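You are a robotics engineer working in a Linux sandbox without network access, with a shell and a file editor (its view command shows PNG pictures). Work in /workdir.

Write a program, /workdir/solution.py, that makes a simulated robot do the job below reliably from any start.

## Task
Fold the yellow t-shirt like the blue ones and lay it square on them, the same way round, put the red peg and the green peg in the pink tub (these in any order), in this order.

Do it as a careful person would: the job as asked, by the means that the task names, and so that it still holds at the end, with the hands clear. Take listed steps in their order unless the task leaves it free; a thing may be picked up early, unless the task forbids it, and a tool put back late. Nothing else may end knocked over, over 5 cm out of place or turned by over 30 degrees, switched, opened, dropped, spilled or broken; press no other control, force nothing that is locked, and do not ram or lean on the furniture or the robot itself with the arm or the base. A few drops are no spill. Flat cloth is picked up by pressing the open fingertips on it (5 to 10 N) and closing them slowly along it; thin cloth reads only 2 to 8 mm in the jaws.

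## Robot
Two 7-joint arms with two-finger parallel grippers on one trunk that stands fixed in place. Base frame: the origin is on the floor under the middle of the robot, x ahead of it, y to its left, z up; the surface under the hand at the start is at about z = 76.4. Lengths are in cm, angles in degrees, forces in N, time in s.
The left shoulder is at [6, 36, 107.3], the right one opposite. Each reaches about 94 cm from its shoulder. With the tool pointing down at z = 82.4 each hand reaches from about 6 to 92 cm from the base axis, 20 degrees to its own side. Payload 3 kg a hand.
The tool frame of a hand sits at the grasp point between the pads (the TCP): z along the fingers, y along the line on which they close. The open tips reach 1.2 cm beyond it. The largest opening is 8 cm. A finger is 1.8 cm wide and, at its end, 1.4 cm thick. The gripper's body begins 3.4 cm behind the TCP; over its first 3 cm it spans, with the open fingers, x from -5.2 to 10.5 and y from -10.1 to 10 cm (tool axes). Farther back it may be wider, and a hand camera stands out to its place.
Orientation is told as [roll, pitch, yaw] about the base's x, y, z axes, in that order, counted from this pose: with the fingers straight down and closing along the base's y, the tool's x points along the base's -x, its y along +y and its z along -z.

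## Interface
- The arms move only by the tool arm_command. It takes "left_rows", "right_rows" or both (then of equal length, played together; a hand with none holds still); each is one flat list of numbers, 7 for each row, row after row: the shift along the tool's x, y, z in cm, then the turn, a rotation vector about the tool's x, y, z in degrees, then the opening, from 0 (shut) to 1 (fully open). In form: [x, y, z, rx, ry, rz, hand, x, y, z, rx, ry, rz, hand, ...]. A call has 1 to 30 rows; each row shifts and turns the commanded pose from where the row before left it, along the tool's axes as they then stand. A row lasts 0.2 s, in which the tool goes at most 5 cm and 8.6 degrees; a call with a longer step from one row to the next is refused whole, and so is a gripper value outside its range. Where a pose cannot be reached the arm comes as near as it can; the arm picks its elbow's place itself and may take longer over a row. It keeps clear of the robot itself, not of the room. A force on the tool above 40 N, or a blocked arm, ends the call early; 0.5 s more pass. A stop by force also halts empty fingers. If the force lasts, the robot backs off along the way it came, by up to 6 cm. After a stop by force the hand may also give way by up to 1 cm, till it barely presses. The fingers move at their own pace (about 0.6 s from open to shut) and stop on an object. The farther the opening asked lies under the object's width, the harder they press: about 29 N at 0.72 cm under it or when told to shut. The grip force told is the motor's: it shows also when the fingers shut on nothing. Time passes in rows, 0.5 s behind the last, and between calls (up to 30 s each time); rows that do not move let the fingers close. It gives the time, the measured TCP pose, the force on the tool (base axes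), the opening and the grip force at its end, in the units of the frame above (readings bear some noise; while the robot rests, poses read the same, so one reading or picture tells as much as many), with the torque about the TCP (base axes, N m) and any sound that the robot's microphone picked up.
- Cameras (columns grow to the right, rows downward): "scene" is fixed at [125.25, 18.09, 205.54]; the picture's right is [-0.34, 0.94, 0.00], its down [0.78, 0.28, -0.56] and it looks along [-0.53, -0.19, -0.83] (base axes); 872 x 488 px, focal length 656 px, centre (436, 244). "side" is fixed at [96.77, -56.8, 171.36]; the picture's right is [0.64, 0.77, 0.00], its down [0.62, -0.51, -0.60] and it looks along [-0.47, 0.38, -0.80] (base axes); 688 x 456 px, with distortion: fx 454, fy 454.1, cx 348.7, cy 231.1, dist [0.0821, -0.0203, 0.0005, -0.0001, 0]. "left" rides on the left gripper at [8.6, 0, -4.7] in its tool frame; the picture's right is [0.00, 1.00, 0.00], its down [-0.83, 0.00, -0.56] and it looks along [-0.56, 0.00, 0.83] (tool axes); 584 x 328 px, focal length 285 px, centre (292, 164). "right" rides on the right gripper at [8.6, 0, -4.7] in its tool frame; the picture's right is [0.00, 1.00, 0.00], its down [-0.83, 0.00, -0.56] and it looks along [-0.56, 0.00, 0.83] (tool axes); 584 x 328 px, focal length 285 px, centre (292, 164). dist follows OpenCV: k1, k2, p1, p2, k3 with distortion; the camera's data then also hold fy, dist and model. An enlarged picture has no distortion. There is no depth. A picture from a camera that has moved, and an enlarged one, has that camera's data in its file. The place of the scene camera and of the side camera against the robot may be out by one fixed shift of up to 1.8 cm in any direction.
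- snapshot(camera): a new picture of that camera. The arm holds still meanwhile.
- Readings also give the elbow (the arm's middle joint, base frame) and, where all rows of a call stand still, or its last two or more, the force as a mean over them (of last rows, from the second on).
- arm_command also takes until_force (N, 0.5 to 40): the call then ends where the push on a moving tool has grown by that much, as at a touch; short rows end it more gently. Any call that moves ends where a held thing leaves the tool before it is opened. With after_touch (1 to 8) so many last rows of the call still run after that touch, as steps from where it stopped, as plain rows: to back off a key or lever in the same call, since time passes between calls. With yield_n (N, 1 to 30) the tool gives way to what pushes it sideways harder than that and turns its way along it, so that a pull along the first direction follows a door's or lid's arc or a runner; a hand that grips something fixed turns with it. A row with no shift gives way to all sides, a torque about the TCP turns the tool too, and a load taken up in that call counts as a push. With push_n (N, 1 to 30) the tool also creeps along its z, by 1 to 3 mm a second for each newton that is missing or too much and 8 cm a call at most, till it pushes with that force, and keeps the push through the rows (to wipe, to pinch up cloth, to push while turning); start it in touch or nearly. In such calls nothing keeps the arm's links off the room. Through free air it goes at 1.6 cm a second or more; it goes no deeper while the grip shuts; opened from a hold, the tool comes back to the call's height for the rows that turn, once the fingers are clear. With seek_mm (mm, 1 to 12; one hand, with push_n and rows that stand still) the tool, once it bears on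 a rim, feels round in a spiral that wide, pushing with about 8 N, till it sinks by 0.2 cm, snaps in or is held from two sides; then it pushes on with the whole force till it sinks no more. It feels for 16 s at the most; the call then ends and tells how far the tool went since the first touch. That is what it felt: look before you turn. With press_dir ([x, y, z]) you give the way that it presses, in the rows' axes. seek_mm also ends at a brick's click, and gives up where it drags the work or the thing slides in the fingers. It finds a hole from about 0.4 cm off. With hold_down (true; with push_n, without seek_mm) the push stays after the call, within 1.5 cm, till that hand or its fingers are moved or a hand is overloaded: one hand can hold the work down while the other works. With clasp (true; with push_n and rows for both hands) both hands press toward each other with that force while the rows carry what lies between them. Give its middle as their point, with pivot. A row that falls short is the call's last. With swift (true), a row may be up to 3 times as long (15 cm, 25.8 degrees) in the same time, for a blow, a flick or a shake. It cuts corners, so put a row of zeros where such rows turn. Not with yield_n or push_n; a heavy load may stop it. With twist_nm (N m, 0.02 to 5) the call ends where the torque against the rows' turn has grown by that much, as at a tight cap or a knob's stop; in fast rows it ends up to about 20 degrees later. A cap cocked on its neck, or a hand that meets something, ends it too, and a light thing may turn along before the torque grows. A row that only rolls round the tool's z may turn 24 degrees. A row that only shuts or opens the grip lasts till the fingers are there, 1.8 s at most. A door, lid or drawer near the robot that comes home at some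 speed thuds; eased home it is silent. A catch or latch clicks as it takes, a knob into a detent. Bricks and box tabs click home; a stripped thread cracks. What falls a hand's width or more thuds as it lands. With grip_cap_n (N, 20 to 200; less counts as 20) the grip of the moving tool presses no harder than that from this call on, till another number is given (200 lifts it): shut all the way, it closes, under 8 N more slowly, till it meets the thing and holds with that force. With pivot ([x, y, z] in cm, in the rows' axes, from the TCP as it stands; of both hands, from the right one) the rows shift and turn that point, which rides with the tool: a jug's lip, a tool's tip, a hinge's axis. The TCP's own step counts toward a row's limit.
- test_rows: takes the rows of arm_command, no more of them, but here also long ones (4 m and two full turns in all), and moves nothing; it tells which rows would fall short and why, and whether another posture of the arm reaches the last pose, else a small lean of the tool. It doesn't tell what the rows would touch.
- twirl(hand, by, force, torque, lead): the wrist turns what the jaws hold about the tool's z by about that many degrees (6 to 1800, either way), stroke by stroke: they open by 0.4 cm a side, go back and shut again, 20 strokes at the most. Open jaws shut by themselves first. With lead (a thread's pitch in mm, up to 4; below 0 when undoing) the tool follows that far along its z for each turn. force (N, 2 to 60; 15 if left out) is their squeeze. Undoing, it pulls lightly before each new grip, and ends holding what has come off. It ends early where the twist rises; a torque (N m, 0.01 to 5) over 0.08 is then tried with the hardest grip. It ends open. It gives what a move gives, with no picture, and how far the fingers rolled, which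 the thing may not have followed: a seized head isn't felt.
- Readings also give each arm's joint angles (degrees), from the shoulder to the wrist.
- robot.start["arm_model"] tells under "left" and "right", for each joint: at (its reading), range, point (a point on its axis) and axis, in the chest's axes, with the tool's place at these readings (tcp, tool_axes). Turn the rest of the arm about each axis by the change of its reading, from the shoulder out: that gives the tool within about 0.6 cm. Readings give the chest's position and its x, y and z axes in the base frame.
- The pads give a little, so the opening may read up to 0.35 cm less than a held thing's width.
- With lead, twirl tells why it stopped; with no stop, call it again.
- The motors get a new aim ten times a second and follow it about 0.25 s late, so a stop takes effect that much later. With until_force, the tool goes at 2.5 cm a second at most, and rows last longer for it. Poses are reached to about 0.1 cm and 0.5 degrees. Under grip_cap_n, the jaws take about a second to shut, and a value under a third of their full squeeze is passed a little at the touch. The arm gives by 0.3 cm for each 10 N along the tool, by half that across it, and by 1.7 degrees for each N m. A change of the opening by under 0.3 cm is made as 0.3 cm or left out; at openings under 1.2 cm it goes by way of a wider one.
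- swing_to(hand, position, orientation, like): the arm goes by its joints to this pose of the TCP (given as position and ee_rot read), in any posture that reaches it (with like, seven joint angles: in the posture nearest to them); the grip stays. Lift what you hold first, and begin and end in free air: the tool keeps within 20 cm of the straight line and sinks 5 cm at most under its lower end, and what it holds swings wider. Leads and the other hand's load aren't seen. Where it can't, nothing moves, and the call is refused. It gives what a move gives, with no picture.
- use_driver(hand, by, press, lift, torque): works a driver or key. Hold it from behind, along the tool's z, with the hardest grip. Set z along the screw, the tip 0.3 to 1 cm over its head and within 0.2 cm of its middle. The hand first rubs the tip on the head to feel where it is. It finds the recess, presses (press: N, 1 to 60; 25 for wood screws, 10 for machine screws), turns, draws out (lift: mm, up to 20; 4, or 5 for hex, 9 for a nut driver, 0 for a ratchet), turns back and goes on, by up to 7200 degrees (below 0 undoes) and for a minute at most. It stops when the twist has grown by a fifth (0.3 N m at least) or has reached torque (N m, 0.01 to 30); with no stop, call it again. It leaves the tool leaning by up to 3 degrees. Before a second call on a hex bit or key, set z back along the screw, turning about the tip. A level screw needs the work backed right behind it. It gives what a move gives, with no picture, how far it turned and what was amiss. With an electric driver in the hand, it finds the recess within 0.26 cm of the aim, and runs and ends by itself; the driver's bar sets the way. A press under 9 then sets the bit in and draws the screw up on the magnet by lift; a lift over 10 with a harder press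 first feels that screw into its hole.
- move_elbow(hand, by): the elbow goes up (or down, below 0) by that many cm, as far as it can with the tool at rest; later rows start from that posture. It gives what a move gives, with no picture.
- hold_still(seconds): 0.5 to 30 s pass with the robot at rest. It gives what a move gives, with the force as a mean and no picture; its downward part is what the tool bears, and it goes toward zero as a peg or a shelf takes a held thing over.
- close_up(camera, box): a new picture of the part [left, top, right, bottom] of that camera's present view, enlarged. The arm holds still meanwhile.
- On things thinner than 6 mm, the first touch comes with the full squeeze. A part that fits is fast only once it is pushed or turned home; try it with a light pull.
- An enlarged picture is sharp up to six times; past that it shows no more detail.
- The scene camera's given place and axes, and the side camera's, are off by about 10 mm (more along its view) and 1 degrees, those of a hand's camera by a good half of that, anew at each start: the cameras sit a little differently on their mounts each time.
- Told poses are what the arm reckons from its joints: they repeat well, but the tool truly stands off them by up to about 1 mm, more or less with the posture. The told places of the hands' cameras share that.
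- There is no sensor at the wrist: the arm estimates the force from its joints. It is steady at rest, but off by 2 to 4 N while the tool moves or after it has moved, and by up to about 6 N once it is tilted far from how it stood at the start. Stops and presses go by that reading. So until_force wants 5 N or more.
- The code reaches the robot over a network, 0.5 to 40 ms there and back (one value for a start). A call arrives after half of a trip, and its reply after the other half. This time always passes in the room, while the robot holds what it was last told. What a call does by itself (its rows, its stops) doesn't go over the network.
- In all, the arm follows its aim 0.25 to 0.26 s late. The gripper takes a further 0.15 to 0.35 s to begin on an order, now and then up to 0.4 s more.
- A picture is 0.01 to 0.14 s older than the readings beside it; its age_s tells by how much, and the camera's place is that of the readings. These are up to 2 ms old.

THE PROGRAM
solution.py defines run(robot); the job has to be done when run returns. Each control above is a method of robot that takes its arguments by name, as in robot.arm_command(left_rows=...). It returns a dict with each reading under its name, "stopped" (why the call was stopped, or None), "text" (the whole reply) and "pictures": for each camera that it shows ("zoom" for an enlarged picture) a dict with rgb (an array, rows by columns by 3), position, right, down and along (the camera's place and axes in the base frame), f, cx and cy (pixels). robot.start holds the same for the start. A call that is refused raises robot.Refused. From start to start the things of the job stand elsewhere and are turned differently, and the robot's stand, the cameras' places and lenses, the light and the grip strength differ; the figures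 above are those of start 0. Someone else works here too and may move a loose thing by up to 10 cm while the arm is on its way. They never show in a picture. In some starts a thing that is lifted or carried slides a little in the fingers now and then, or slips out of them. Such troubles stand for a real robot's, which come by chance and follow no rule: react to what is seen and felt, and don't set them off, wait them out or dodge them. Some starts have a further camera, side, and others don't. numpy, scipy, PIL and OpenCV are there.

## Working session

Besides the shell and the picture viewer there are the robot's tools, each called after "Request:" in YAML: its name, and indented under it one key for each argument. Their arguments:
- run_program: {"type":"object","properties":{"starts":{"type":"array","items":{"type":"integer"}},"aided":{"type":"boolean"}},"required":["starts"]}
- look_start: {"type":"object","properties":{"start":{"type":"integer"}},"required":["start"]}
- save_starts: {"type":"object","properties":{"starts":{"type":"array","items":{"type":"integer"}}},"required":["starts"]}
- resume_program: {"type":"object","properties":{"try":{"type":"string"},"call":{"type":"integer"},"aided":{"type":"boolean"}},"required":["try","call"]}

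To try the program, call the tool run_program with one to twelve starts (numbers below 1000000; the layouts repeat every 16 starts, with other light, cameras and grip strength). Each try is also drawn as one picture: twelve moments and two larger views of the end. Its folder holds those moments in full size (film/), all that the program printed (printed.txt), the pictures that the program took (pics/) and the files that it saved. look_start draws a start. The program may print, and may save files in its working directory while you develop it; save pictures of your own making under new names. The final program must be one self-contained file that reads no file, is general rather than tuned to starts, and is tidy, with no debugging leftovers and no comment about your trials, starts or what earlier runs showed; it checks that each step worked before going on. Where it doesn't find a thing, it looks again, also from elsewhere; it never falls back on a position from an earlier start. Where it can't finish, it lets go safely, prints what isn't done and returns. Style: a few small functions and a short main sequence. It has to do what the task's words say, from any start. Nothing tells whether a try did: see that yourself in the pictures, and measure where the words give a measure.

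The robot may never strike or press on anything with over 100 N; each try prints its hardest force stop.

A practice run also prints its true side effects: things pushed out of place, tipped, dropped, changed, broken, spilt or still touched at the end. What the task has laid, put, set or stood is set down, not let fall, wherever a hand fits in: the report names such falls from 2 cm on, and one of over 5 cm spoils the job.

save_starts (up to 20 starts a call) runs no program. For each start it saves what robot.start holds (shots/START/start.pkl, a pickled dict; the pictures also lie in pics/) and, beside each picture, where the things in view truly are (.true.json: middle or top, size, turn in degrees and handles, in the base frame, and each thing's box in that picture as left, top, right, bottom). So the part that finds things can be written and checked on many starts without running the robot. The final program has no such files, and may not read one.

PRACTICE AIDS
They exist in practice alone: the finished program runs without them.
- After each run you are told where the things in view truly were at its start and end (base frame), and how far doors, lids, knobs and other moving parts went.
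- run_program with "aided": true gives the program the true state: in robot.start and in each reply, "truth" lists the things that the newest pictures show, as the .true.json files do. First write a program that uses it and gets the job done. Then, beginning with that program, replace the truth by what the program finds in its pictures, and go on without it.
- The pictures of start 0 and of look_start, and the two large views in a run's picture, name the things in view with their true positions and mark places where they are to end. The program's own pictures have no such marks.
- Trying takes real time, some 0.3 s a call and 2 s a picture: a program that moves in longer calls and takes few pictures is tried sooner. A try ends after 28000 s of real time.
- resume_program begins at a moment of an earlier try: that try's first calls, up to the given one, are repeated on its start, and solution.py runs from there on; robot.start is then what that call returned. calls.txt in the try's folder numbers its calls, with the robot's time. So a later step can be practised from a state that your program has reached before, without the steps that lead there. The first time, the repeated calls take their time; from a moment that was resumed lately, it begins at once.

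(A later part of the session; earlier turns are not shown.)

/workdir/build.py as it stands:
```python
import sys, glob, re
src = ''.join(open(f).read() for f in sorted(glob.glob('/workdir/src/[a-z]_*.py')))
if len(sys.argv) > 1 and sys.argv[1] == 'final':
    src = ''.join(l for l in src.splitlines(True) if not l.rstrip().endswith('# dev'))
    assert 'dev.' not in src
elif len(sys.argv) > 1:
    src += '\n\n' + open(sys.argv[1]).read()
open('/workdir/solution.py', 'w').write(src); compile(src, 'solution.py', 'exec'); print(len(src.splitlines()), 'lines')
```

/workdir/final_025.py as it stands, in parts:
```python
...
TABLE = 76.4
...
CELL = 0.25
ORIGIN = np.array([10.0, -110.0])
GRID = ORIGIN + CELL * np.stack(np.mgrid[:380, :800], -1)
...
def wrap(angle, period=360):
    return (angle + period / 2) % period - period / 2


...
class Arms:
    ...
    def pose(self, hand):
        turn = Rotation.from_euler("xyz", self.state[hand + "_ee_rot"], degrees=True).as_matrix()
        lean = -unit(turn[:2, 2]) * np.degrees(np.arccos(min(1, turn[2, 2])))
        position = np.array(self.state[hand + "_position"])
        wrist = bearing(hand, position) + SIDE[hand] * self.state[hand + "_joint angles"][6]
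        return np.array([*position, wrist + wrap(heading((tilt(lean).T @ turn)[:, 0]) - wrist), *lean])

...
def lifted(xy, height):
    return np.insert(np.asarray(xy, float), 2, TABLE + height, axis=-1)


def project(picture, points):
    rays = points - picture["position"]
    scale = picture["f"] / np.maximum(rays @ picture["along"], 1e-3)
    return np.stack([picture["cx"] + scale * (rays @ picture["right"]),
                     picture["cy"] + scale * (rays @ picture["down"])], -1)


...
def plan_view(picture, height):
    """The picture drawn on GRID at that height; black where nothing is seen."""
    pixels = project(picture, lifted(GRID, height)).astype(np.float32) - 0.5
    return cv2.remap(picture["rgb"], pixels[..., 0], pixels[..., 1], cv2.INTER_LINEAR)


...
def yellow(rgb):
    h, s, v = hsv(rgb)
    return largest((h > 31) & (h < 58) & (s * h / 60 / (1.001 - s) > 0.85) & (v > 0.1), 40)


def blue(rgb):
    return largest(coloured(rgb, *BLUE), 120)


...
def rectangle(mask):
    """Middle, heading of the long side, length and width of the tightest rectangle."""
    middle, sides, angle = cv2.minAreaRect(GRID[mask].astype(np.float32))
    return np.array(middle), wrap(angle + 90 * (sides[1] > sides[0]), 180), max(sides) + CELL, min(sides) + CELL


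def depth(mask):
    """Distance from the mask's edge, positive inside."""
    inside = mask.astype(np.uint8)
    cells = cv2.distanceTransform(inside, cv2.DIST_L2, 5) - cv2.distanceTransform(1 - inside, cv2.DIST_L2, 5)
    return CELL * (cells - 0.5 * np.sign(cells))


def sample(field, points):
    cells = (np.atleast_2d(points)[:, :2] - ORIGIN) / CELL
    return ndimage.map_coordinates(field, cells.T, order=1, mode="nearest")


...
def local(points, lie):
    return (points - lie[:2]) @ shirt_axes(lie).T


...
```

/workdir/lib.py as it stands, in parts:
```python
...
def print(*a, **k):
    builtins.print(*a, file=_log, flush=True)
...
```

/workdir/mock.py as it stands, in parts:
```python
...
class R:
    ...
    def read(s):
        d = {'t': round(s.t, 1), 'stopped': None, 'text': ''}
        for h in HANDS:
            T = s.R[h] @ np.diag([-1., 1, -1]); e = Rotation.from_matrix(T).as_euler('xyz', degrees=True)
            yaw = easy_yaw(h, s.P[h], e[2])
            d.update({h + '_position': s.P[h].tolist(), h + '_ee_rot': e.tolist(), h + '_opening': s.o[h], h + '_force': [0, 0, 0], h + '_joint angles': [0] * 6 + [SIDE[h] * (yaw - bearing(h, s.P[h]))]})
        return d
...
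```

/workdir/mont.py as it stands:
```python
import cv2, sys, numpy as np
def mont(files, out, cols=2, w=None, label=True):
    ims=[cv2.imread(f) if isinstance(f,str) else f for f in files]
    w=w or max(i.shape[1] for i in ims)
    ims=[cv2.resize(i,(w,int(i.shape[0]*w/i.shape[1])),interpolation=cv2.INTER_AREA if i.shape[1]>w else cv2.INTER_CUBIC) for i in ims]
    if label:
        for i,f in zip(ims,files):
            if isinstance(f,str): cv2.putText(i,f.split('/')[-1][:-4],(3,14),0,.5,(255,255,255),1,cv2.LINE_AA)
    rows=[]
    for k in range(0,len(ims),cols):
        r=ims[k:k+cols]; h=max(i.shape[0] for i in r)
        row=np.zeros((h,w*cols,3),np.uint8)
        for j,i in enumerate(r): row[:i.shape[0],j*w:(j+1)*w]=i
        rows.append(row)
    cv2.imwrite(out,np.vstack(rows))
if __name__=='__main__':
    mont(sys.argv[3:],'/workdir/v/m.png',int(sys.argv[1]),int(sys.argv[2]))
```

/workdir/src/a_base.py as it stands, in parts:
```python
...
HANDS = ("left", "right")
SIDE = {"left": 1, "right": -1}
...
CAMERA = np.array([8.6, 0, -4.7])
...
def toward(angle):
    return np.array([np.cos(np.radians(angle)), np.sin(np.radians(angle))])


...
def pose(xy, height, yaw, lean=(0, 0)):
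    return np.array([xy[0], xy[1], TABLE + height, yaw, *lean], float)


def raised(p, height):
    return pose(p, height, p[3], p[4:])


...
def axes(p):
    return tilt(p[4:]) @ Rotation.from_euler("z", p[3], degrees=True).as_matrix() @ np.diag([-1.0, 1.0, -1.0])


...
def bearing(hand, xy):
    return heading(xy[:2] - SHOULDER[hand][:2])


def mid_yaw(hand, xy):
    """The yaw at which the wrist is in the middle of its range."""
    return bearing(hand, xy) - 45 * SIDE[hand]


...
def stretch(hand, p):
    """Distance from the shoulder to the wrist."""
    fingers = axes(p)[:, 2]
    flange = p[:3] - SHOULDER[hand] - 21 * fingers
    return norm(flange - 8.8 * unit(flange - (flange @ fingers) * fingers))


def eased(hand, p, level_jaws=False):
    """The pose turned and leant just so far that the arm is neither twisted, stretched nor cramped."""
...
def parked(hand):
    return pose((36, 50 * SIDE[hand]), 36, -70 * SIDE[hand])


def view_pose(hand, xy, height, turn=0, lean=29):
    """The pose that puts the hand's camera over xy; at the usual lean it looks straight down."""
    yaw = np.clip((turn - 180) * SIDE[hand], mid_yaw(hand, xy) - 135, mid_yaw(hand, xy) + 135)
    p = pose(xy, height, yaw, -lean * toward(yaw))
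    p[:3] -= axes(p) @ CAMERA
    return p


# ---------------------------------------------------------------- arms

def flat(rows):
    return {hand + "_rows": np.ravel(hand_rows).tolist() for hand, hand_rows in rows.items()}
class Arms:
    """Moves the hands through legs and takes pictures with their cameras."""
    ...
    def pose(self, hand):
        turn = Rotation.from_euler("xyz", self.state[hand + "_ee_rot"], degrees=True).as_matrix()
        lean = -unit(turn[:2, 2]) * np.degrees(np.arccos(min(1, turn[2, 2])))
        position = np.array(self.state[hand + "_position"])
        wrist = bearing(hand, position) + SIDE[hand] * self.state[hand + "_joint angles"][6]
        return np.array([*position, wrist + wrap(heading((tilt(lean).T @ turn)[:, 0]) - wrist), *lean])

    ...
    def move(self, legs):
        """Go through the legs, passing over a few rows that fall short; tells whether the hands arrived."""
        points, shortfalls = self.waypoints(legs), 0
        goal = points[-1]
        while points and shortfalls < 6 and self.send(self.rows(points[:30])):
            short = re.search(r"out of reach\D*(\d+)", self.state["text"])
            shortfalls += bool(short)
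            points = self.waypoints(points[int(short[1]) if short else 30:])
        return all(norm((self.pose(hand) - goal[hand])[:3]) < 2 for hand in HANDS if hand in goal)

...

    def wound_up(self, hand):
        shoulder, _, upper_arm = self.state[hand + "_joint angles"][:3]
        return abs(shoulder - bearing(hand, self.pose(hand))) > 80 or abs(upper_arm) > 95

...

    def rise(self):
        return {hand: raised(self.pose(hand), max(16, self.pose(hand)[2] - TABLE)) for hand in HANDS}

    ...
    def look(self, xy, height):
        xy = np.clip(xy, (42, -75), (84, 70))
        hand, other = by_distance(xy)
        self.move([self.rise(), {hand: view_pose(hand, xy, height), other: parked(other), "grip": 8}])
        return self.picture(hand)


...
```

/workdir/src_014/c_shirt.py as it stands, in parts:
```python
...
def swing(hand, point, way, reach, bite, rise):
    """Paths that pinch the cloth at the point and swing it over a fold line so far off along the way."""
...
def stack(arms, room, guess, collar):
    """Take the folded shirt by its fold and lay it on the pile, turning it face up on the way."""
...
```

View /workdir/v/m.png

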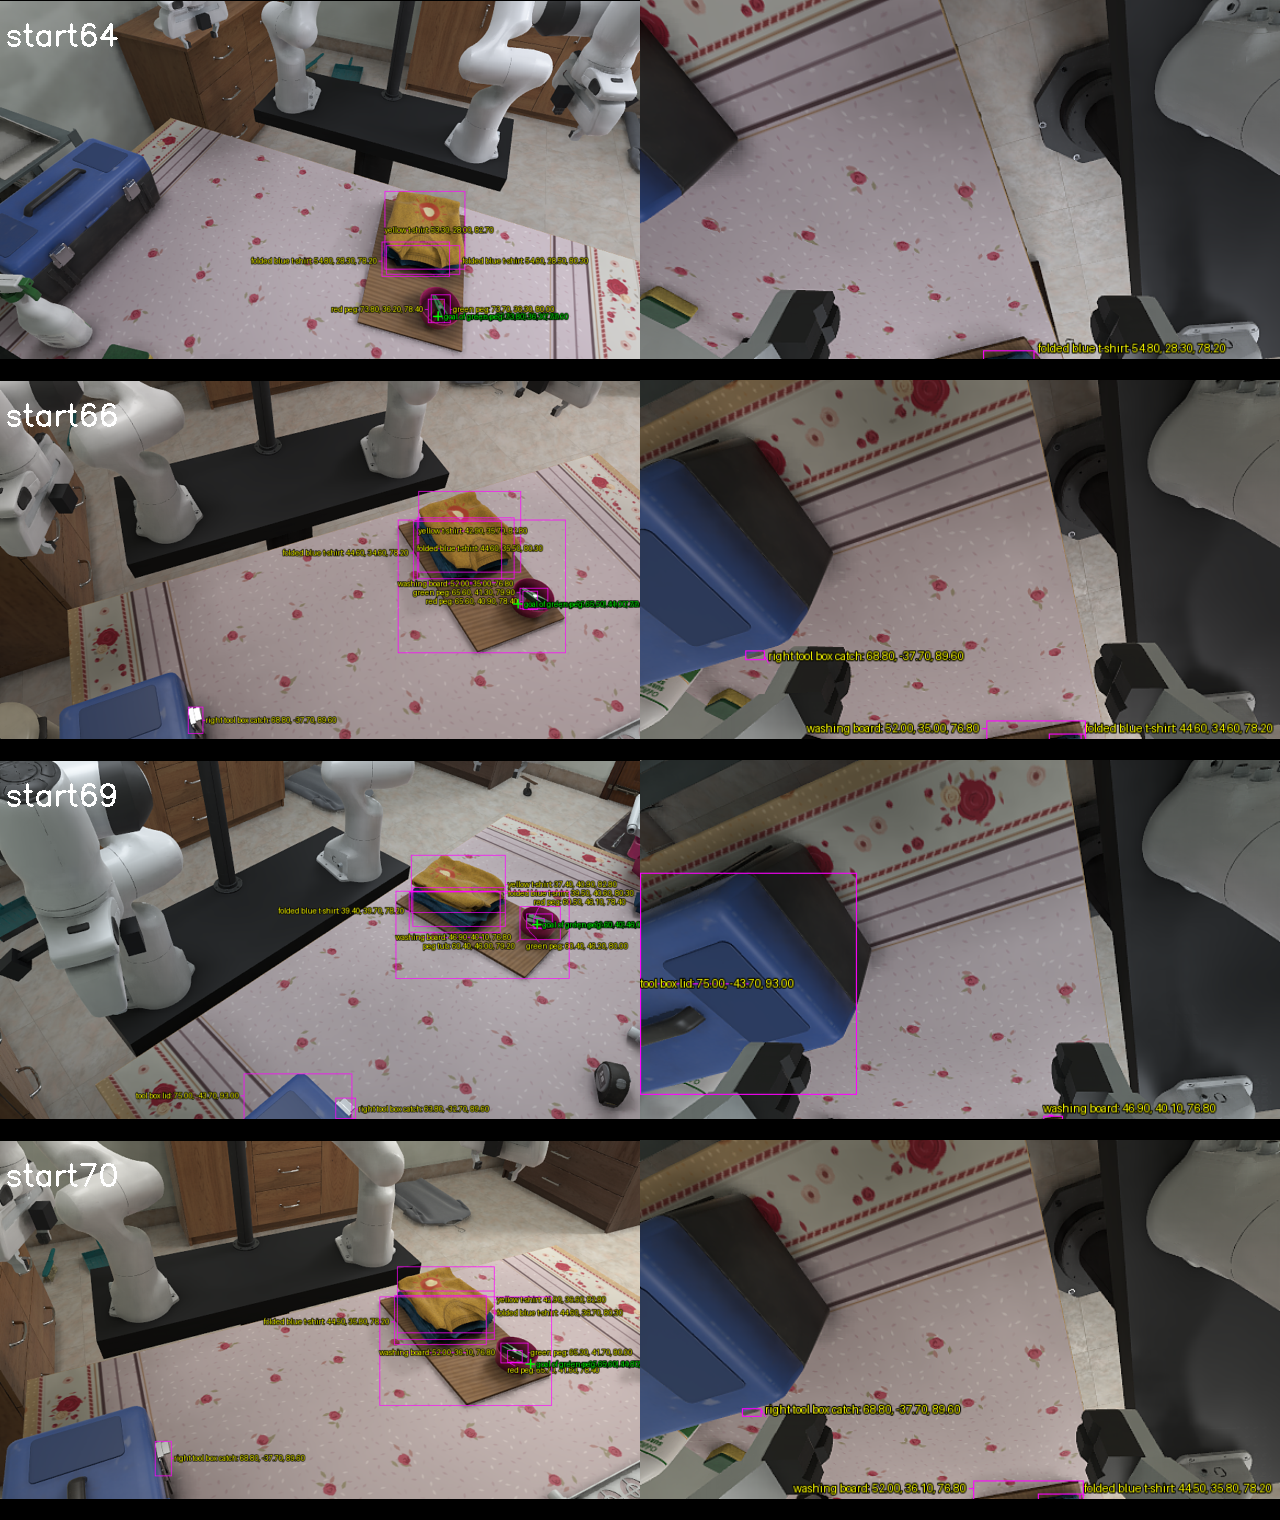

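```bash
cd /workdir; cat > neat.py <<'E'
"""Top and slant views of the final stack of each try, with the pile's outline."""
import sys, glob, json, cv2, numpy as np
sys.path.insert(0,'/workdir')
from final_025 import *
from mont import mont
def load(f):
    j=json.load(open(f[:-4]+'.json')); p={k:(np.array(v) if isinstance(v,list) else v) for k,v in j.items()}
    p['rgb']=np.maximum(cv2.imread(f)[:,:,::-1].copy(),1); return p
def crop(rgb,xy,r=17):
    c=np.round((xy-ORIGIN)/CELL).astype(int); k=int(r/CELL)
    return np.pad(rgb,((200,200),(200,200),(0,0)))[c[0]+200-k:c[0]+200+k,c[1]+200-k:c[1]+200+k]
ims=[]
for d in sorted(glob.glob(f'runs/{sys.argv[1]}_start*'), key=lambda d:int(d.split('start')[1])):
    if open(d+'/printed.txt').read().strip(): continue
    fs=[f for f in sorted(glob.glob(d+'/pics/*_left.png')+glob.glob(d+'/pics/*_right.png'),key=lambda f:int(f.split('/')[-1].split('_')[0])) if '/000_' not in f]
    z=[json.load(open(f[:-4]+'.json'))['position'][2]-TABLE for f in fs]
    at45=[f for f,h in zip(fs,z) if abs(h-45)<1]
    pile=next(p for p in map(load,at45[::-1]) if blue(plan_view(p,5)).sum()/16>330)
    top,s1,s2=map(load,at45[-3:])
    b=blue(plan_view(pile,5)); mid,ang,L,W=rectangle(b)
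    rgb=plan_view(top,6); y=yellow(rgb); m2,a2,L2,W2=rectangle(y)
    lie=np.array([*mid,wrap(ang,90),1]); lb=local(GRID[b],lie); ly=local(GRID[y],lie)
    print(d[9:],f'pile {np.ptp(lb,axis=0)} shirt {np.ptp(ly,axis=0)} over: lo {(lb.min(0)-ly.min(0)).round(1)} hi {(ly.max(0)-lb.max(0)).round(1)} angle {wrap(a2-ang,90):.0f}'.replace('\n',' '))
    S=3
    # high-resolution plan view
    g=mid+np.stack(np.mgrid[17:-17:-0.085,17:-17:-0.085],-1)
    px=project(top,lifted(g,6)).astype(np.float32)-0.5
    im=cv2.remap(top['rgb'],px[...,0],px[...,1],cv2.INTER_CUBIC)
    bm=(sample(depth(b),g.reshape(-1,2)).reshape(g.shape[:2])>0).astype(np.uint8)
    cv2.drawContours(im,cv2.findContours(bm,0,1)[0],-1,(0,255,255),1)
    cv2.putText(im,d.split('_')[1],(5,20),0,.7,(255,255,255),2); ims.append(im[:,:,::-1])
mont(ims,'v/m.png',4,400)
E
python3 neat.py 025
```

```text
start64 pile [18.00133571 21.22276783] shirt [19.94219848 22.54335488] over: lo [1.2 0.4] hi [0.7 0.9] angle -3
start66 pile [18.00413758 21.51187934] shirt [19.62746145 23.01033217] over: lo [0.6 0.3] hi [1.  1.2] angle 0
start69 pile [17.76378359 20.93830005] shirt [19.05385304 22.92406143] over: lo [-0.3  0.5] hi [1.6 1.5] angle 7
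start70 pile [17.5 21. ] shirt [18.75 22.25] over: lo [1. 0.] hi [0.2 1.2] angle 3
start71 pile [17.5 21. ] shirt [19. 23.] over: lo [0.8 1. ] hi [0.8 1. ] angle 0
start72 pile [18.25 21.75] shirt [18.75 23.5 ] over: lo [-0.2  0.5] hi [0.8 1.2] angle 3
start74 pile [18.17707024 21.59006445] shirt [19.61512958 23.46912864] over: lo [0.1 0.1] hi [1.4 1.8] angle 4
start75 pile [18.16988706 21.60646916] shirt [21.07136119 22.62911985] over: lo [1. 0.] hi [1.9 1. ] angle -0
start77 pile [17.5  20.75] shirt [19.25 22.75] over: lo [0.2 0. ] hi [1.5 2. ] angle 2
start78 pile [17.25 20.75] shirt [20.   21.75] over: lo [ 2.2 -0.2] hi [0.5 1.2] angle 0
start79 pile [17.31124613 20.67488272] shirt [19.06060733 21.61372908] over: lo [ 1.  -0.5] hi [0.8 1.5] angle 4
```

View /workdir/v/m.png

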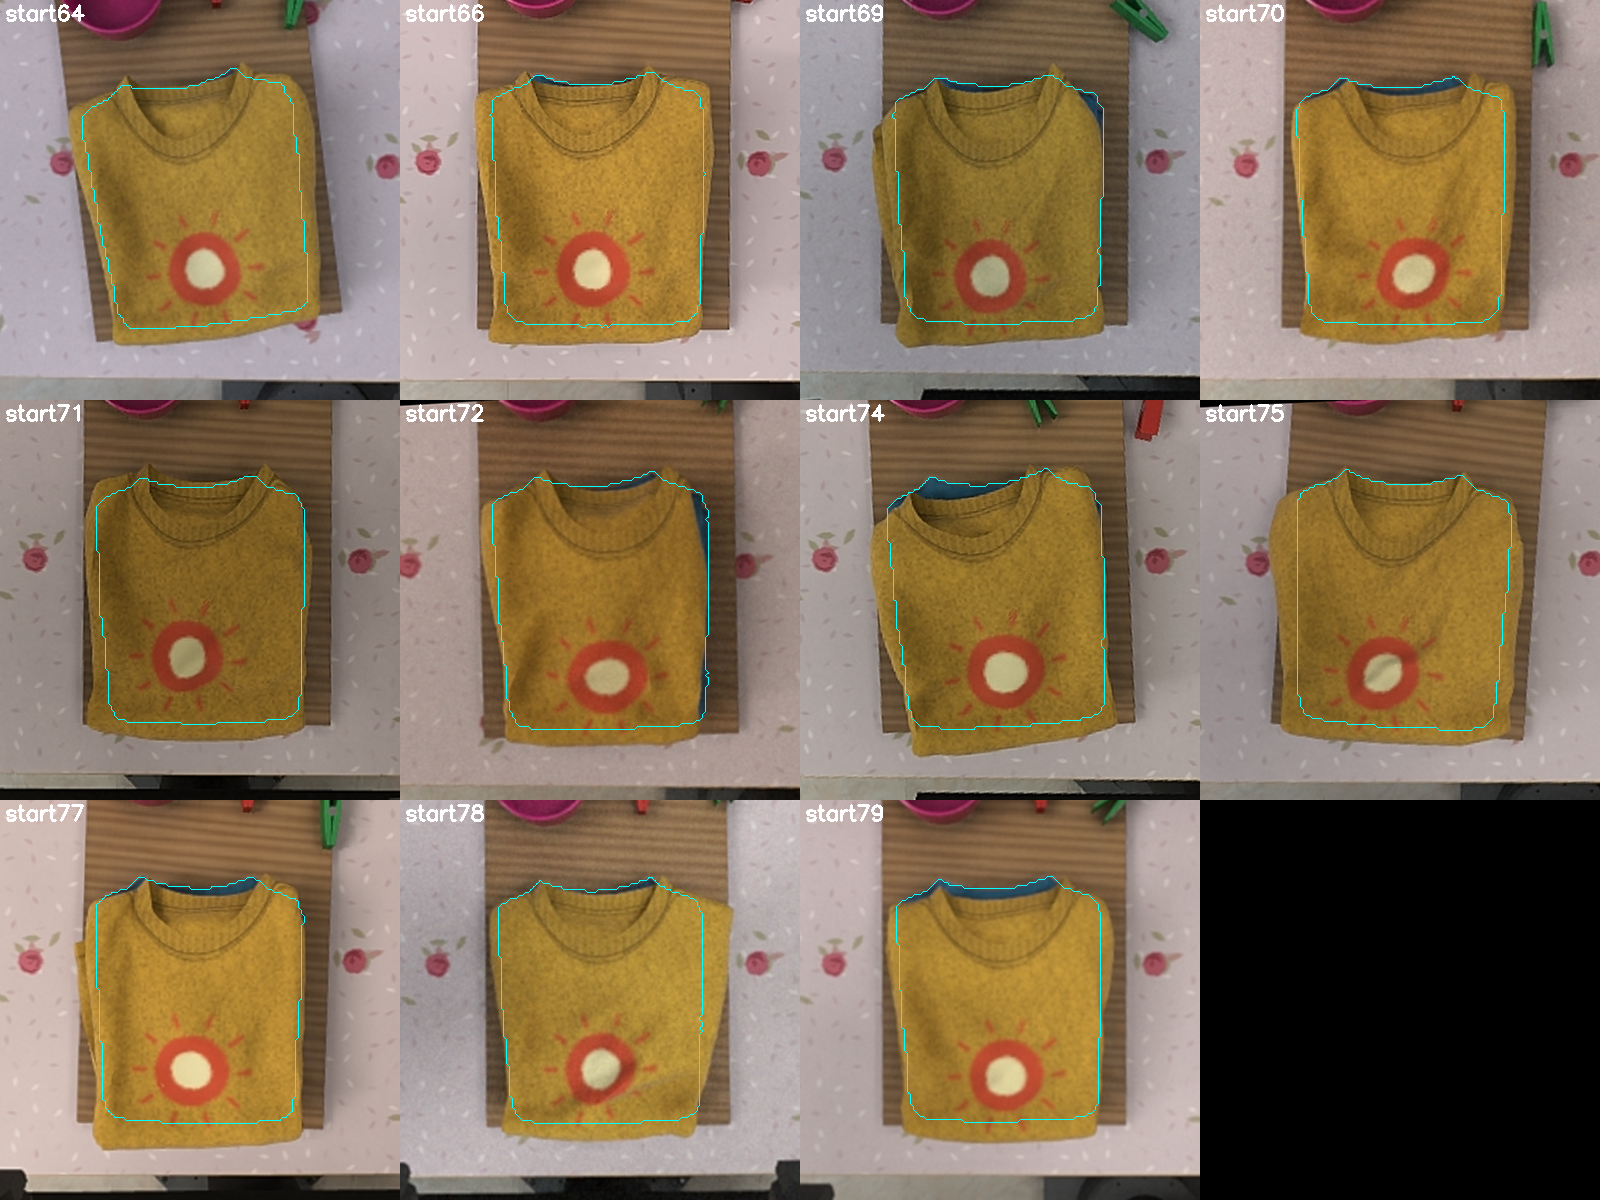

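```bash
cd /workdir; for k in 38 39 45; do echo == $k; grep -B2 -A2 "^#[0-9]* t=.*joint 4" runs/023_start$k/log.txt | cut -c1-340 | head -14; done; grep -c "UNWIND" runs/024*/log.txt; grep -h "^#[0-9]* t=.*out of reach" runs/024*/log.txt | cut -c1-330; for d in runs/025*; do echo $d $(grep -c swing_to $d/calls.txt) $(tail -1 $d/calls.txt); done
```

```text
== 38
   plan (0, 0) [('l', [45.0, 13.0, 78.0, -106.0, 0.0, 0.0], [66.0, 16.0, 79.0, -90.0, 0.0, 0.0]), ('r', [34.0, -27.0, 78.0, 74.0, 0.0, 0.0], [66.0, -25.0, 79.0, 90.0, 0.0, 0.0])]
#147 t=407.4 real 2803 l16: [45.2 13.  88.9] [   0.    0. -105.] F[ 1.  -0.7  0.8] o3.41 j[-48  14  75] r16: [ 33.7 -27.3  89. ] [ 2.  1. 74.] F[0.6 0.1 0. ] o3.35 j[ 35 -24 -23]  
#148 t=408.9 real 2811 l3: [45.  13.  78.9] [   0.    0. -106.] F[0.1 0.1 1. ] o3.41 j[-21  29  43] r3: [ 33.8 -27.3  81. ] [ 1.  0. 74.] F[-1.   0.3  0.6] o3.35 j[ 88  -2 -75]   right hand out of reach, approached as far as the arm can: row 3 (row 3: joint 4 at its end (1 is at the shoulder); short by 2.1 cm and 1.0 degrees)
TROUBLE a pose was out of reach
#149 t=410.4 real 2822 l1: [45.  13.  78.9] [   0.    0. -106.] F[ 0.  -0.2  0.3] o3.22 j[-21  29  44] r1: [ 33.8 -27.3  81. ] [ 1.  0. 74.] F[-0.9  0.4  0.6] o3.35 j[ 88  -2 -75]  
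== 39
#93 t=239.6 real 1676 l15: [ 50.3 -16.3  79. ] [   0.   -0. -120.] F[-0.9  0.   2.2] o0.39 j[-97 -56 140] r15: [ 32.1 -47.9  79. ] [ 0.  0. 60.] F[-2.  -1.1  2. ] o0.32 j[-50   6  14]  
#94 t=240.7 real 1687 l1: [ 50.3 -16.4  79. ] [   0.   -0. -120.] F[-1.5  0.1  1.8] o3.19 j[-97 -56 140] r1: [ 32.1 -47.9  79. ] [ 0.  0. 60.] F[-1.4 -1.9  2. ] o3.22 j[-50   6  14]  
#95 t=241.7 real 1695 l3: [ 50.3 -16.3  81.3] [   0.   -0. -120.] F[-0.8  1.  -0.3] o3.19 j[-96 -54 139] r3: [ 32.1 -47.9  80.3] [ 1.  0. 60.] F[ 1.  -1.5 -1.5] o3.22 j[-80   2  50]   right hand out of reach, approached as far as the arm can: row 1 (row 1: joint 4 at its end (1 is at the shoulder); short by 1.0 cm and 1.0 degrees)
#96 t=242.5 real 1699 l3: [ 50.4 -16.3  82.4] [   0.   -0. -120.] F[-1.1  0.6 -0.3] o3.19 j[-96 -52 138] r3: [ 32.2 -47.9  80.5] [ 1.  0. 60.] F[-0.4 -1.2  1.6] o3.22 j[-90   2  60]   right hand out of reach, approached as far as the arm can: row 1 (row 1: joint 4 at its end (1 is at the shoulder); short by 1.5 cm and 1.0 degrees)
#97 t=243.3 real 1700 l3: [ 50.3 -16.4  83.1] [   0.   -0. -120.] F[-2.   0.8 -0.5] o3.19 j[-96 -52 138] r3: [ 32.2 -47.8  80.6] [ 1.  0. 60.] F[-1.9 -2.7 -0.7] o3.22 j[-110    2   80]   right hand out of reach, approached as far as the arm can: row 1 (row 1: joint 4 at its end (1 is at the shoulder); short by 1.4 cm and 1.0 degrees)
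#98 t=244.9 real 1703 l3: [ 50.4 -16.4  85.9] [   0.    0. -120.] F[-0.4  0.   0.7] o3.19 j[-94 -49 136] r3: [ 32.1 -47.9  86. ] [ 4.  1. 60.] F[-1.9 -1.9  2.4] o3.22 j[-154   27  116]  
#99 t=247.8 real 1707 l11: [ 36.9   0.7 113.3] [  0.  29. 180.] F[ 0.4 -2.   0.1] o7.99 j[-69  36 134] r11: [ 36.1 -49.9 112.4] [ 0.  0. 70.] F[-1.6 -2.7 -0.6] o7.97 j[-142   64  136]  
== 45
#108 t=233.9 real 1510 l15: [50.2 -9.6 79. ] [   0.   -0. -120.] F[ 0.8  0.7 -1.6] o0.39 j[-83 -63 121] r15: [ 32.1 -41.   79. ] [ 6.  2. 60.] F[-0.8 -0.4  1.5] o0.36 j[-47   4  31]  
#109 t=239.4 real 1556 l1: [50.2 -9.6 78.9] [   0.   -0. -120.] F[ 0.6  0.8 -1.4] o3.2 j[-83 -63 121] r1: [ 32.1 -41.   79. ] [ 6.  2. 60.] F[-1.1 -0.6  1.3] o3.25 j[-47   4  31]  
#110 t=240.4 real 1564 l3: [50.3 -9.6 81.3] [   0.   -0. -120.] F[ 1.8 -0.2  0.3] o3.2 j[-82 -61 119] r3: [ 32.2 -41.   79.3] [ 6.  2. 60.] F[-0.9 -1.3  0.1] o3.25 j[-62   3  45]   right hand out of reach, approached as far as the arm can: row 1 (row 1: joint 4 at its end (1 is at the shoulder); short by 2.1 cm and 1.0 degrees)
#111 t=241.2 real 1569 l3: [50.2 -9.6 82.4] [   0.   -0. -120.] F[ 1.2 -0.8  0.2] o3.2 j[-81 -60 118] r3: [ 32.2 -41.1  79.5] [ 6.  2. 60.] F[-0.5 -0.6  1.1] o3.25 j[-75   3  58]   right hand out of reach, approached as far as the arm can: row 1 (row 1: joint 4 at its end (1 is at the shoulder); short by 2.0 cm and 1.0 degrees)
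#112 t=242.0 real 1575 l3: [50.3 -9.5 83. ] [   0.   -0. -120.] F[2.6 0.  0.6] o3.2 j[-81 -60 118] r3: [ 32.2 -41.   79.8] [ 6.  2. 60.] F[-0.2 -0.1  1.2] o3.25 j[-89   3  72]   right hand out of reach, approached as far as the arm can: row 1 (row 1: joint 4 at its end (1 is at the shoulder); short by 1.8 cm and 1.0 degrees)
#113 t=242.8 real 1582 l3: [50.2 -9.5 83.2] [   0.   -0. -120.] F[ 2.2 -0.1  0.8] o3.2 j[-81 -60 117] r3: [ 32.3 -41.   80. ] [ 6.  2. 60.] F[-1.  -0.3  0.4] o3.25 j[-103    3   86]   right hand out of reach, approached as far as the arm can: row 1 (row 1: joint 4 at its end (1 is at the shoulder); short by 1.7 cm and 1.0 degrees)
#114 t=244.3 real 1587 l3: [50.2 -9.6 85.9] [   0.   -0. -120.] F[ 1.8  0.7 -0.3] o3.2 j[-79 -58 114] r3: [ 33.  -41.2  86. ] [ 8.  3. 60.] F[-0.6 -0.6  0.7] o3.25 j[-142   26  119]  
#115 t=247.1 real 1591 l11: [ 36.8  10.  113.1] [  0.  29. 180.] F[ 1.  -0.3 -0.8] o8.01 j[-11 -62  50] r11: [ 36.  -50.1 112.4] [ 0. -0. 70.] F[-0.8  0.5 -0.4] o7.97 j[-143   64  136]  
runs/024_start48/log.txt:4
runs/024_start49/log.txt:2
runs/024_start50/log.txt:5
runs/024_start51/log.txt:3
runs/024_start52/log.txt:3
runs/024_start55/log.txt:5
runs/024_start57/log.txt:2
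runs/024_start59/log.txt:4
runs/024_start60/log.txt:4
runs/024_start61/log.txt:5
runs/024_start62/log.txt:5
runs/024_start63/log.txt:3
#97 t=256.2 real 1899 l5: [ 39.9 -30.8 104.8] [  0. -14. -30.] F[-0.1  0.2  0.2] o5.51 j[-84 -38 137]   left hand out of reach, approached as far as the arm can: row 5 (row 5: the arm would meet the other arm; short by 3.5 cm and 0.0 degrees)
#93 t=237.7 real 1888 l5: [ 57.   -4.3 101.8] [ -0. -14. -29.] F[0.4 1.2 0.5] o5.51 j[-82 -30 115]   left hand out of reach, approached as far as the arm can: row 4 (row 4: the arm would meet the other arm; short by 2.8 cm and 0.0 degrees)
#94 t=238.4 real 1889 l2: [ 57.   -4.3 101.8] [ -0. -14. -29.] F[0.3 1.  0.5] o5.51 j[-82 -30 115]   left hand out of reach, approached as far as the arm can: row 1 (row 1: the arm would meet the other arm; short by 3.3 cm and 0.0 degrees)
#95 t=239.1 real 1890 l2: [ 57.   -4.3 101.8] [ -0. -14. -29.] F[0.2 1.  0.6] o5.51 j[-82 -30 115]   left hand out of reach, approached as far as the arm can: row 1 (row 1: the arm would meet the other arm; short by 3.3 cm and 0.0 degrees)
#96 t=239.8 real 1891 l2: [ 57.   -4.3 101.8] [ -0. -14. -29.] F[0.2 0.9 0.5] o5.51 j[-82 -30 115]   left hand out of reach, approached as far as the arm can: row 1 (row 1: the arm would meet the other arm; short by 3.3 cm and 0.0 degrees)
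#97 t=240.6 real 1893 l2: [ 57.   -4.3 101.8] [ -0. -14. -29.] F[0.2 1.  0.5] o5.51 j[-82 -30 115]   left hand out of reach, approached as far as the arm can: row 1 (row 1: the arm would meet the other arm; short by 3.3 cm and 0.0 degrees)
#98 t=241.3 real 1894 l2: [ 57.   -4.3 101.8] [ -0. -14. -29.] F[0.2 1.  0.5] o5.51 j[-82 -30 115]   left hand out of reach, approached as far as the arm can: row 1 (row 1: the arm would meet the other arm; short by 3.3 cm and 0.0 degrees)
#163 t=397.1 real 2949 l5: [ 44.9 -20.7 106.4] [  0.   0. -55.] F[-0.4  0.6  0.8] o4.5 j[-111  -26  164]   left hand out of reach, approached as far as the arm can: row 5 (row 5: the arm would meet the other arm; short by 1.8 cm and 0.0 degrees)
#95 t=255.9 real 1891 l5: [ 40.2 -31.1  98.4] [  0. -14. -30.] F[-0.4  0.6 -1. ] o5.46 j[-86 -42 140]   left hand out of reach, approached as far as the arm can: row 3 (row 3: the arm would meet the other arm; short by 2.2 cm and 0.0 degrees)
#96 t=256.6 real 1892 l3: [ 40.2 -31.1  98.3] [  0. -14. -30.] F[-0.7  0.2 -1.3] o5.46 j[-86 -42 140]   left hand out of reach, approached as far as the arm can: row 1 (row 1: the arm would meet the other arm; short by 3.0 cm and 0.0 degrees)
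#97 t=257.3 real 1894 l3: [ 40.2 -31.1  98.3] [  0. -14. -30.] F[-0.8  0.1 -1.3] o5.46 j[-86 -42 140]   left hand out of reach, approached as far as the arm can: row 1 (row 1: the arm would meet the other arm; short by 3.1 cm and 0.0 degrees)
#98 t=258.1 real 1895 l3: [ 40.2 -31.1  98.3] [  0. -14. -30.] F[-0.6  0.2 -1.3] o5.46 j[-86 -42 140]   left hand out of reach, approached as far as the arm can: row 1 (row 1: the arm would meet the other arm; short by 3.1 cm and 0.0 degrees)
#99 t=258.8 real 1896 l3: [ 40.2 -31.1  98.3] [  0. -14. -30.] F[-0.7  0.2 -1.2] o5.46 j[-86 -42 140]   left hand out of reach, approached as far as the arm can: row 1 (row 1: the arm would meet the other arm; short by 3.1 cm and 0.0 degrees)
#100 t=259.5 real 1897 l3: [ 40.2 -31.1  98.3] [  0. -14. -30.] F[-0.9  0.1 -1.1] o5.46 j[-86 -42 140]   left hand out of reach, approached as far as the arm can: row 1 (row 1: the arm would meet the other arm; short by 3.1 cm and 0.0 degrees)
runs/025_start64 3 159 353.8 s arm_command
runs/025_start66 4 302 759.5 s arm_command
runs/025_start69 2 158 352.8 s arm_command
runs/025_start70 1 381 974.1 s arm_command
runs/025_start71 13 276 748.9 s arm_command
runs/025_start72 2 141 346.8 s arm_command
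runs/025_start74 1 241 586.2 s arm_command
runs/025_start75 2 139 327.1 s arm_command
runs/025_start76 0 914 492.0 s arm_command
runs/025_start77 2 213 543.8 s arm_command
runs/025_start78 15 402 1079.8 s arm_command
runs/025_start79 2 207 553.2 s arm_command
```

```bash
cd /workdir; cp -r src src_025; python3 - <<'E'
f='src/a_base.py'; s=open(f).read()
old=s[s.index('def view_pose'):s.index('# ---------------------------------------------------------------- arms')]
new='''def view_pose(hand, xy, height, turn=0, lean=29):
    """The pose that puts the hand's camera over xy, or as near as is easy; at the usual lean it looks straight down."""
    yaw = np.clip((turn - 180) * SIDE[hand], mid_yaw(hand, xy) - 135, mid_yaw(hand, xy) + 135)
    p = pose(xy, height, yaw, -lean * toward(yaw))
    p[:3] -= axes(p) @ CAMERA
    while stretch(hand, p) > 68:
        p[:2] -= toward(bearing(hand, p))
    return p


'''
s=s.replace(old,new)
s=s.replace('''            shortfalls += bool(short)
''','''            if short:
                shortfalls += 1
                self.bend_elbows()
''')
old=s[s.index('    def wound_up'):s.index('    def rise')]
new='''    def swing(self, hand, shift=(0, 0, 0)):
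        """Swing the arm into its usual posture, with the hand shifted by so much."""
        p, (elbow, *wrist) = self.pose(hand), self.state[hand + "_joint angles"][3:]
        with suppress(self.robot.Refused):
            self.state = self.robot.swing_to(hand=hand, position=(p[:3] + shift).tolist(), orientation=self.state[hand + "_ee_rot"],
                                             like=[bearing(hand, p), 10, 0, max(elbow, 60), *wrist])

    def bend_elbows(self):
        """Free arms whose elbows have gone through straight, from where rows cannot draw them in."""
        for hand in HANDS:
            if self.state[hand + "_joint angles"][3] < 30:
                dev.log("   BEND", hand, self.state[hand + "_joint angles"])  # dev
                self.swing(hand, [*(-6 * toward(bearing(hand, self.pose(hand)))), 4])

    def wound_up(self, hand):
        shoulder, _, upper_arm = self.state[hand + "_joint angles"][:3]
        return abs(shoulder - bearing(hand, self.pose(hand))) > 80 or abs(upper_arm) > 95

    def unwind(self, hands):
        """Swing arms whose shoulders have flipped over back into their usual posture, high above the table."""
        here = {hand: self.pose(hand) for hand in hands}
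        if any(map(self.wound_up, hands)):
            dev.log("   UNWIND", [(hand, self.state[hand + "_joint angles"][:3]) for hand in hands if self.wound_up(hand)])  # dev
            self.move([{hand: eased(hand, raised(p, 32)) for hand, p in here.items()}])
            for hand in filter(self.wound_up, hands):
                self.swing(hand)
            self.move([here])

'''
s=s.replace(old,new)
open(f,'w').write(s)
E
cat > diag76.py <<'E'
def run(robot):
    robot = dev.Spy(robot)
    arms = Arms(robot)
    for xy in ((69.3, 22.4), (83.3, -22), (84, -75), (84, 0)):
        arms.look(xy, 58)
        dev.log(arms.state['left_joint angles'], arms.state['right_joint angles'])
    dev.log('overstretch on purpose')
    arms.move([{'right': pose((55, -36), 12, 0), 'left': parked('left')}, {'right': pose((90, -36), 8, 0)}])
    dev.log(arms.state['right_joint angles'])
    arms.look((50, 30), 58)
    dev.log(arms.state['left_joint angles'], arms.state['right_joint angles'])
E
sed -i "s/{'right': pose((55, -36), 12, 0), 'left': parked('left')}, {'right': pose((90, -36), 8, 0)}/{'right': pose((55, -15), 25, 0), 'left': parked('left')}, {'right': pose((90, -10), 10, 0)}/" diag76.py
python3 build.py diag76.py; f=$(ls runs/024_start60/truth*.json | tail -1); python3 -c "
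import json,glob
for k in (48,49,50,51,52,55,57,59,60,61,62,63):
    fs=sorted(glob.glob(f'runs/024_start{k}/truth*.json')); T=[json.load(open(f)) for f in fs]
    y=[t for tt in T for t in tt if t['name']=='yellow t-shirt'][-1]; b=[t for tt in T for t in tt if t['name']=='folded blue t-shirt'][:2]
    if k==48: print(y,b)
    print(k, {a:y[a] for a in y if a in('middle','size','neck','own_corners')}, [(t['middle'],t.get('size')) for t in b])
"
```

```text
1043 lines
{'name': 'yellow t-shirt', 'centre': [51.1, -13.5, 77.8], 'corners': [[59.3, -26.7, 78.6], [52.1, 7.8, 77.7], [47.9, 6.8, 76.9], [48.1, -31.3, 78.4]], 'top_z': 81.9, 'own_corners': [[47.8, 1.8, 79.1], [43.5, -9.8, 78.9], [50.4, -30.2, 76.7], [58.7, -19.1, 76.5]], 'lies_open': 0.32, 'neck': [48.9, -29.0, 77.2]} [{'name': 'folded blue t-shirt', 'centre': [54.6, 28.5, 80.3], 'size': [18.9, 22.9, 2.1], 'yaw': -81.0, 'tilt': 0, 'foot_top_z': [79.3, 81.4]}, {'name': 'folded blue t-shirt', 'centre': [54.8, 28.3, 78.2], 'size': [18.9, 22.9, 2.1], 'yaw': -84.0, 'tilt': 0, 'foot_top_z': [77.0, 79.4]}]Traceback (most recent call last):
  File "<string>", line 7, in <module>
    print(k, {a:y[a] for a in y if a in('middle','size','neck','own_corners')}, [(t['middle'],t.get('size')) for t in b])
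                                                                                  ~^^^^^^^^^^
KeyError: 'middle'
```

Request:
resume_program:
  try: "025_start76"
  call: 12
  aided: true

```text
start 76: the program ran to its end; ended at 70 s after 24 calls; force stops 0; side effects: none; picture: runs/027_start76/film.png
truly, at the start (base frame, cm): yellow t-shirt middle [54.5, -49.9, 78.6], its own corners (two of the hem, then the upper outer ends) [[49.3, -51.9, 76.7], [54.9, -49.4, 76.6], [57.3, -56.4, 76.5], [50.9, -38.2, 76.6]], the middle of its top edge [59.3, -46.8, 76.6], 22% lying open; red peg middle [80.5, 26.5, 78.0], turned 0.0 degrees; pink tub top [80.5, 36.0, 77.6], turned -90.0 degrees; green peg middle [79.2, 18.7, 78.0], turned -63.0 degrees; folded blue t-shirt middle [59.6, 30.5, 80.3], turned -89.0 degrees; folded blue t-shirt middle [59.5, 29.6, 78.2], turned -91.0 degrees; washing board middle [67.0, 30.0, 76.8], turned -90.0 degrees; peg tub middle [80.5, 36.0, 79.2], turned -90.0 degrees; right tool box catch middle [83.8, -42.7, 89.6], turned to 0.0 degrees (shut 0.0, open 100.0)
truly, at the end (base frame, cm): yellow t-shirt middle [54.5, -49.9, 78.6], its own corners (two of the hem, then the upper outer ends) [[49.3, -51.9, 76.7], [54.9, -49.4, 76.6], [57.3, -56.4, 76.5], [50.9, -38.2, 76.6]], the middle of its top edge [59.3, -46.8, 76.6], 22% lying open; red peg middle [80.5, 26.5, 78.0], turned 0.0 degrees; pink tub top [80.5, 36.0, 77.6], turned -90.0 degrees; green peg middle [79.2, 18.7, 78.0], turned -63.0 degrees
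truly, parts that move: right tool box catch turns from 0 (shut) to 100 (open) degrees: 0 at the start, 0 to 0 on the way, 0 at the end; tool box lid turns from 0 (shut) to 105 (open) degrees: -0 at the start, -0 to -0 on the way, -0 at the end; left tool box catch turns from 0 (shut) to 100 (open) degrees: 0 at the start, 0 to 0 on the way, 0 at the end; spray bottle trigger turns from 0 (shut) to 20 (open) degrees: -0 at the start, -0 to -0 on the way, -0 at the end
```

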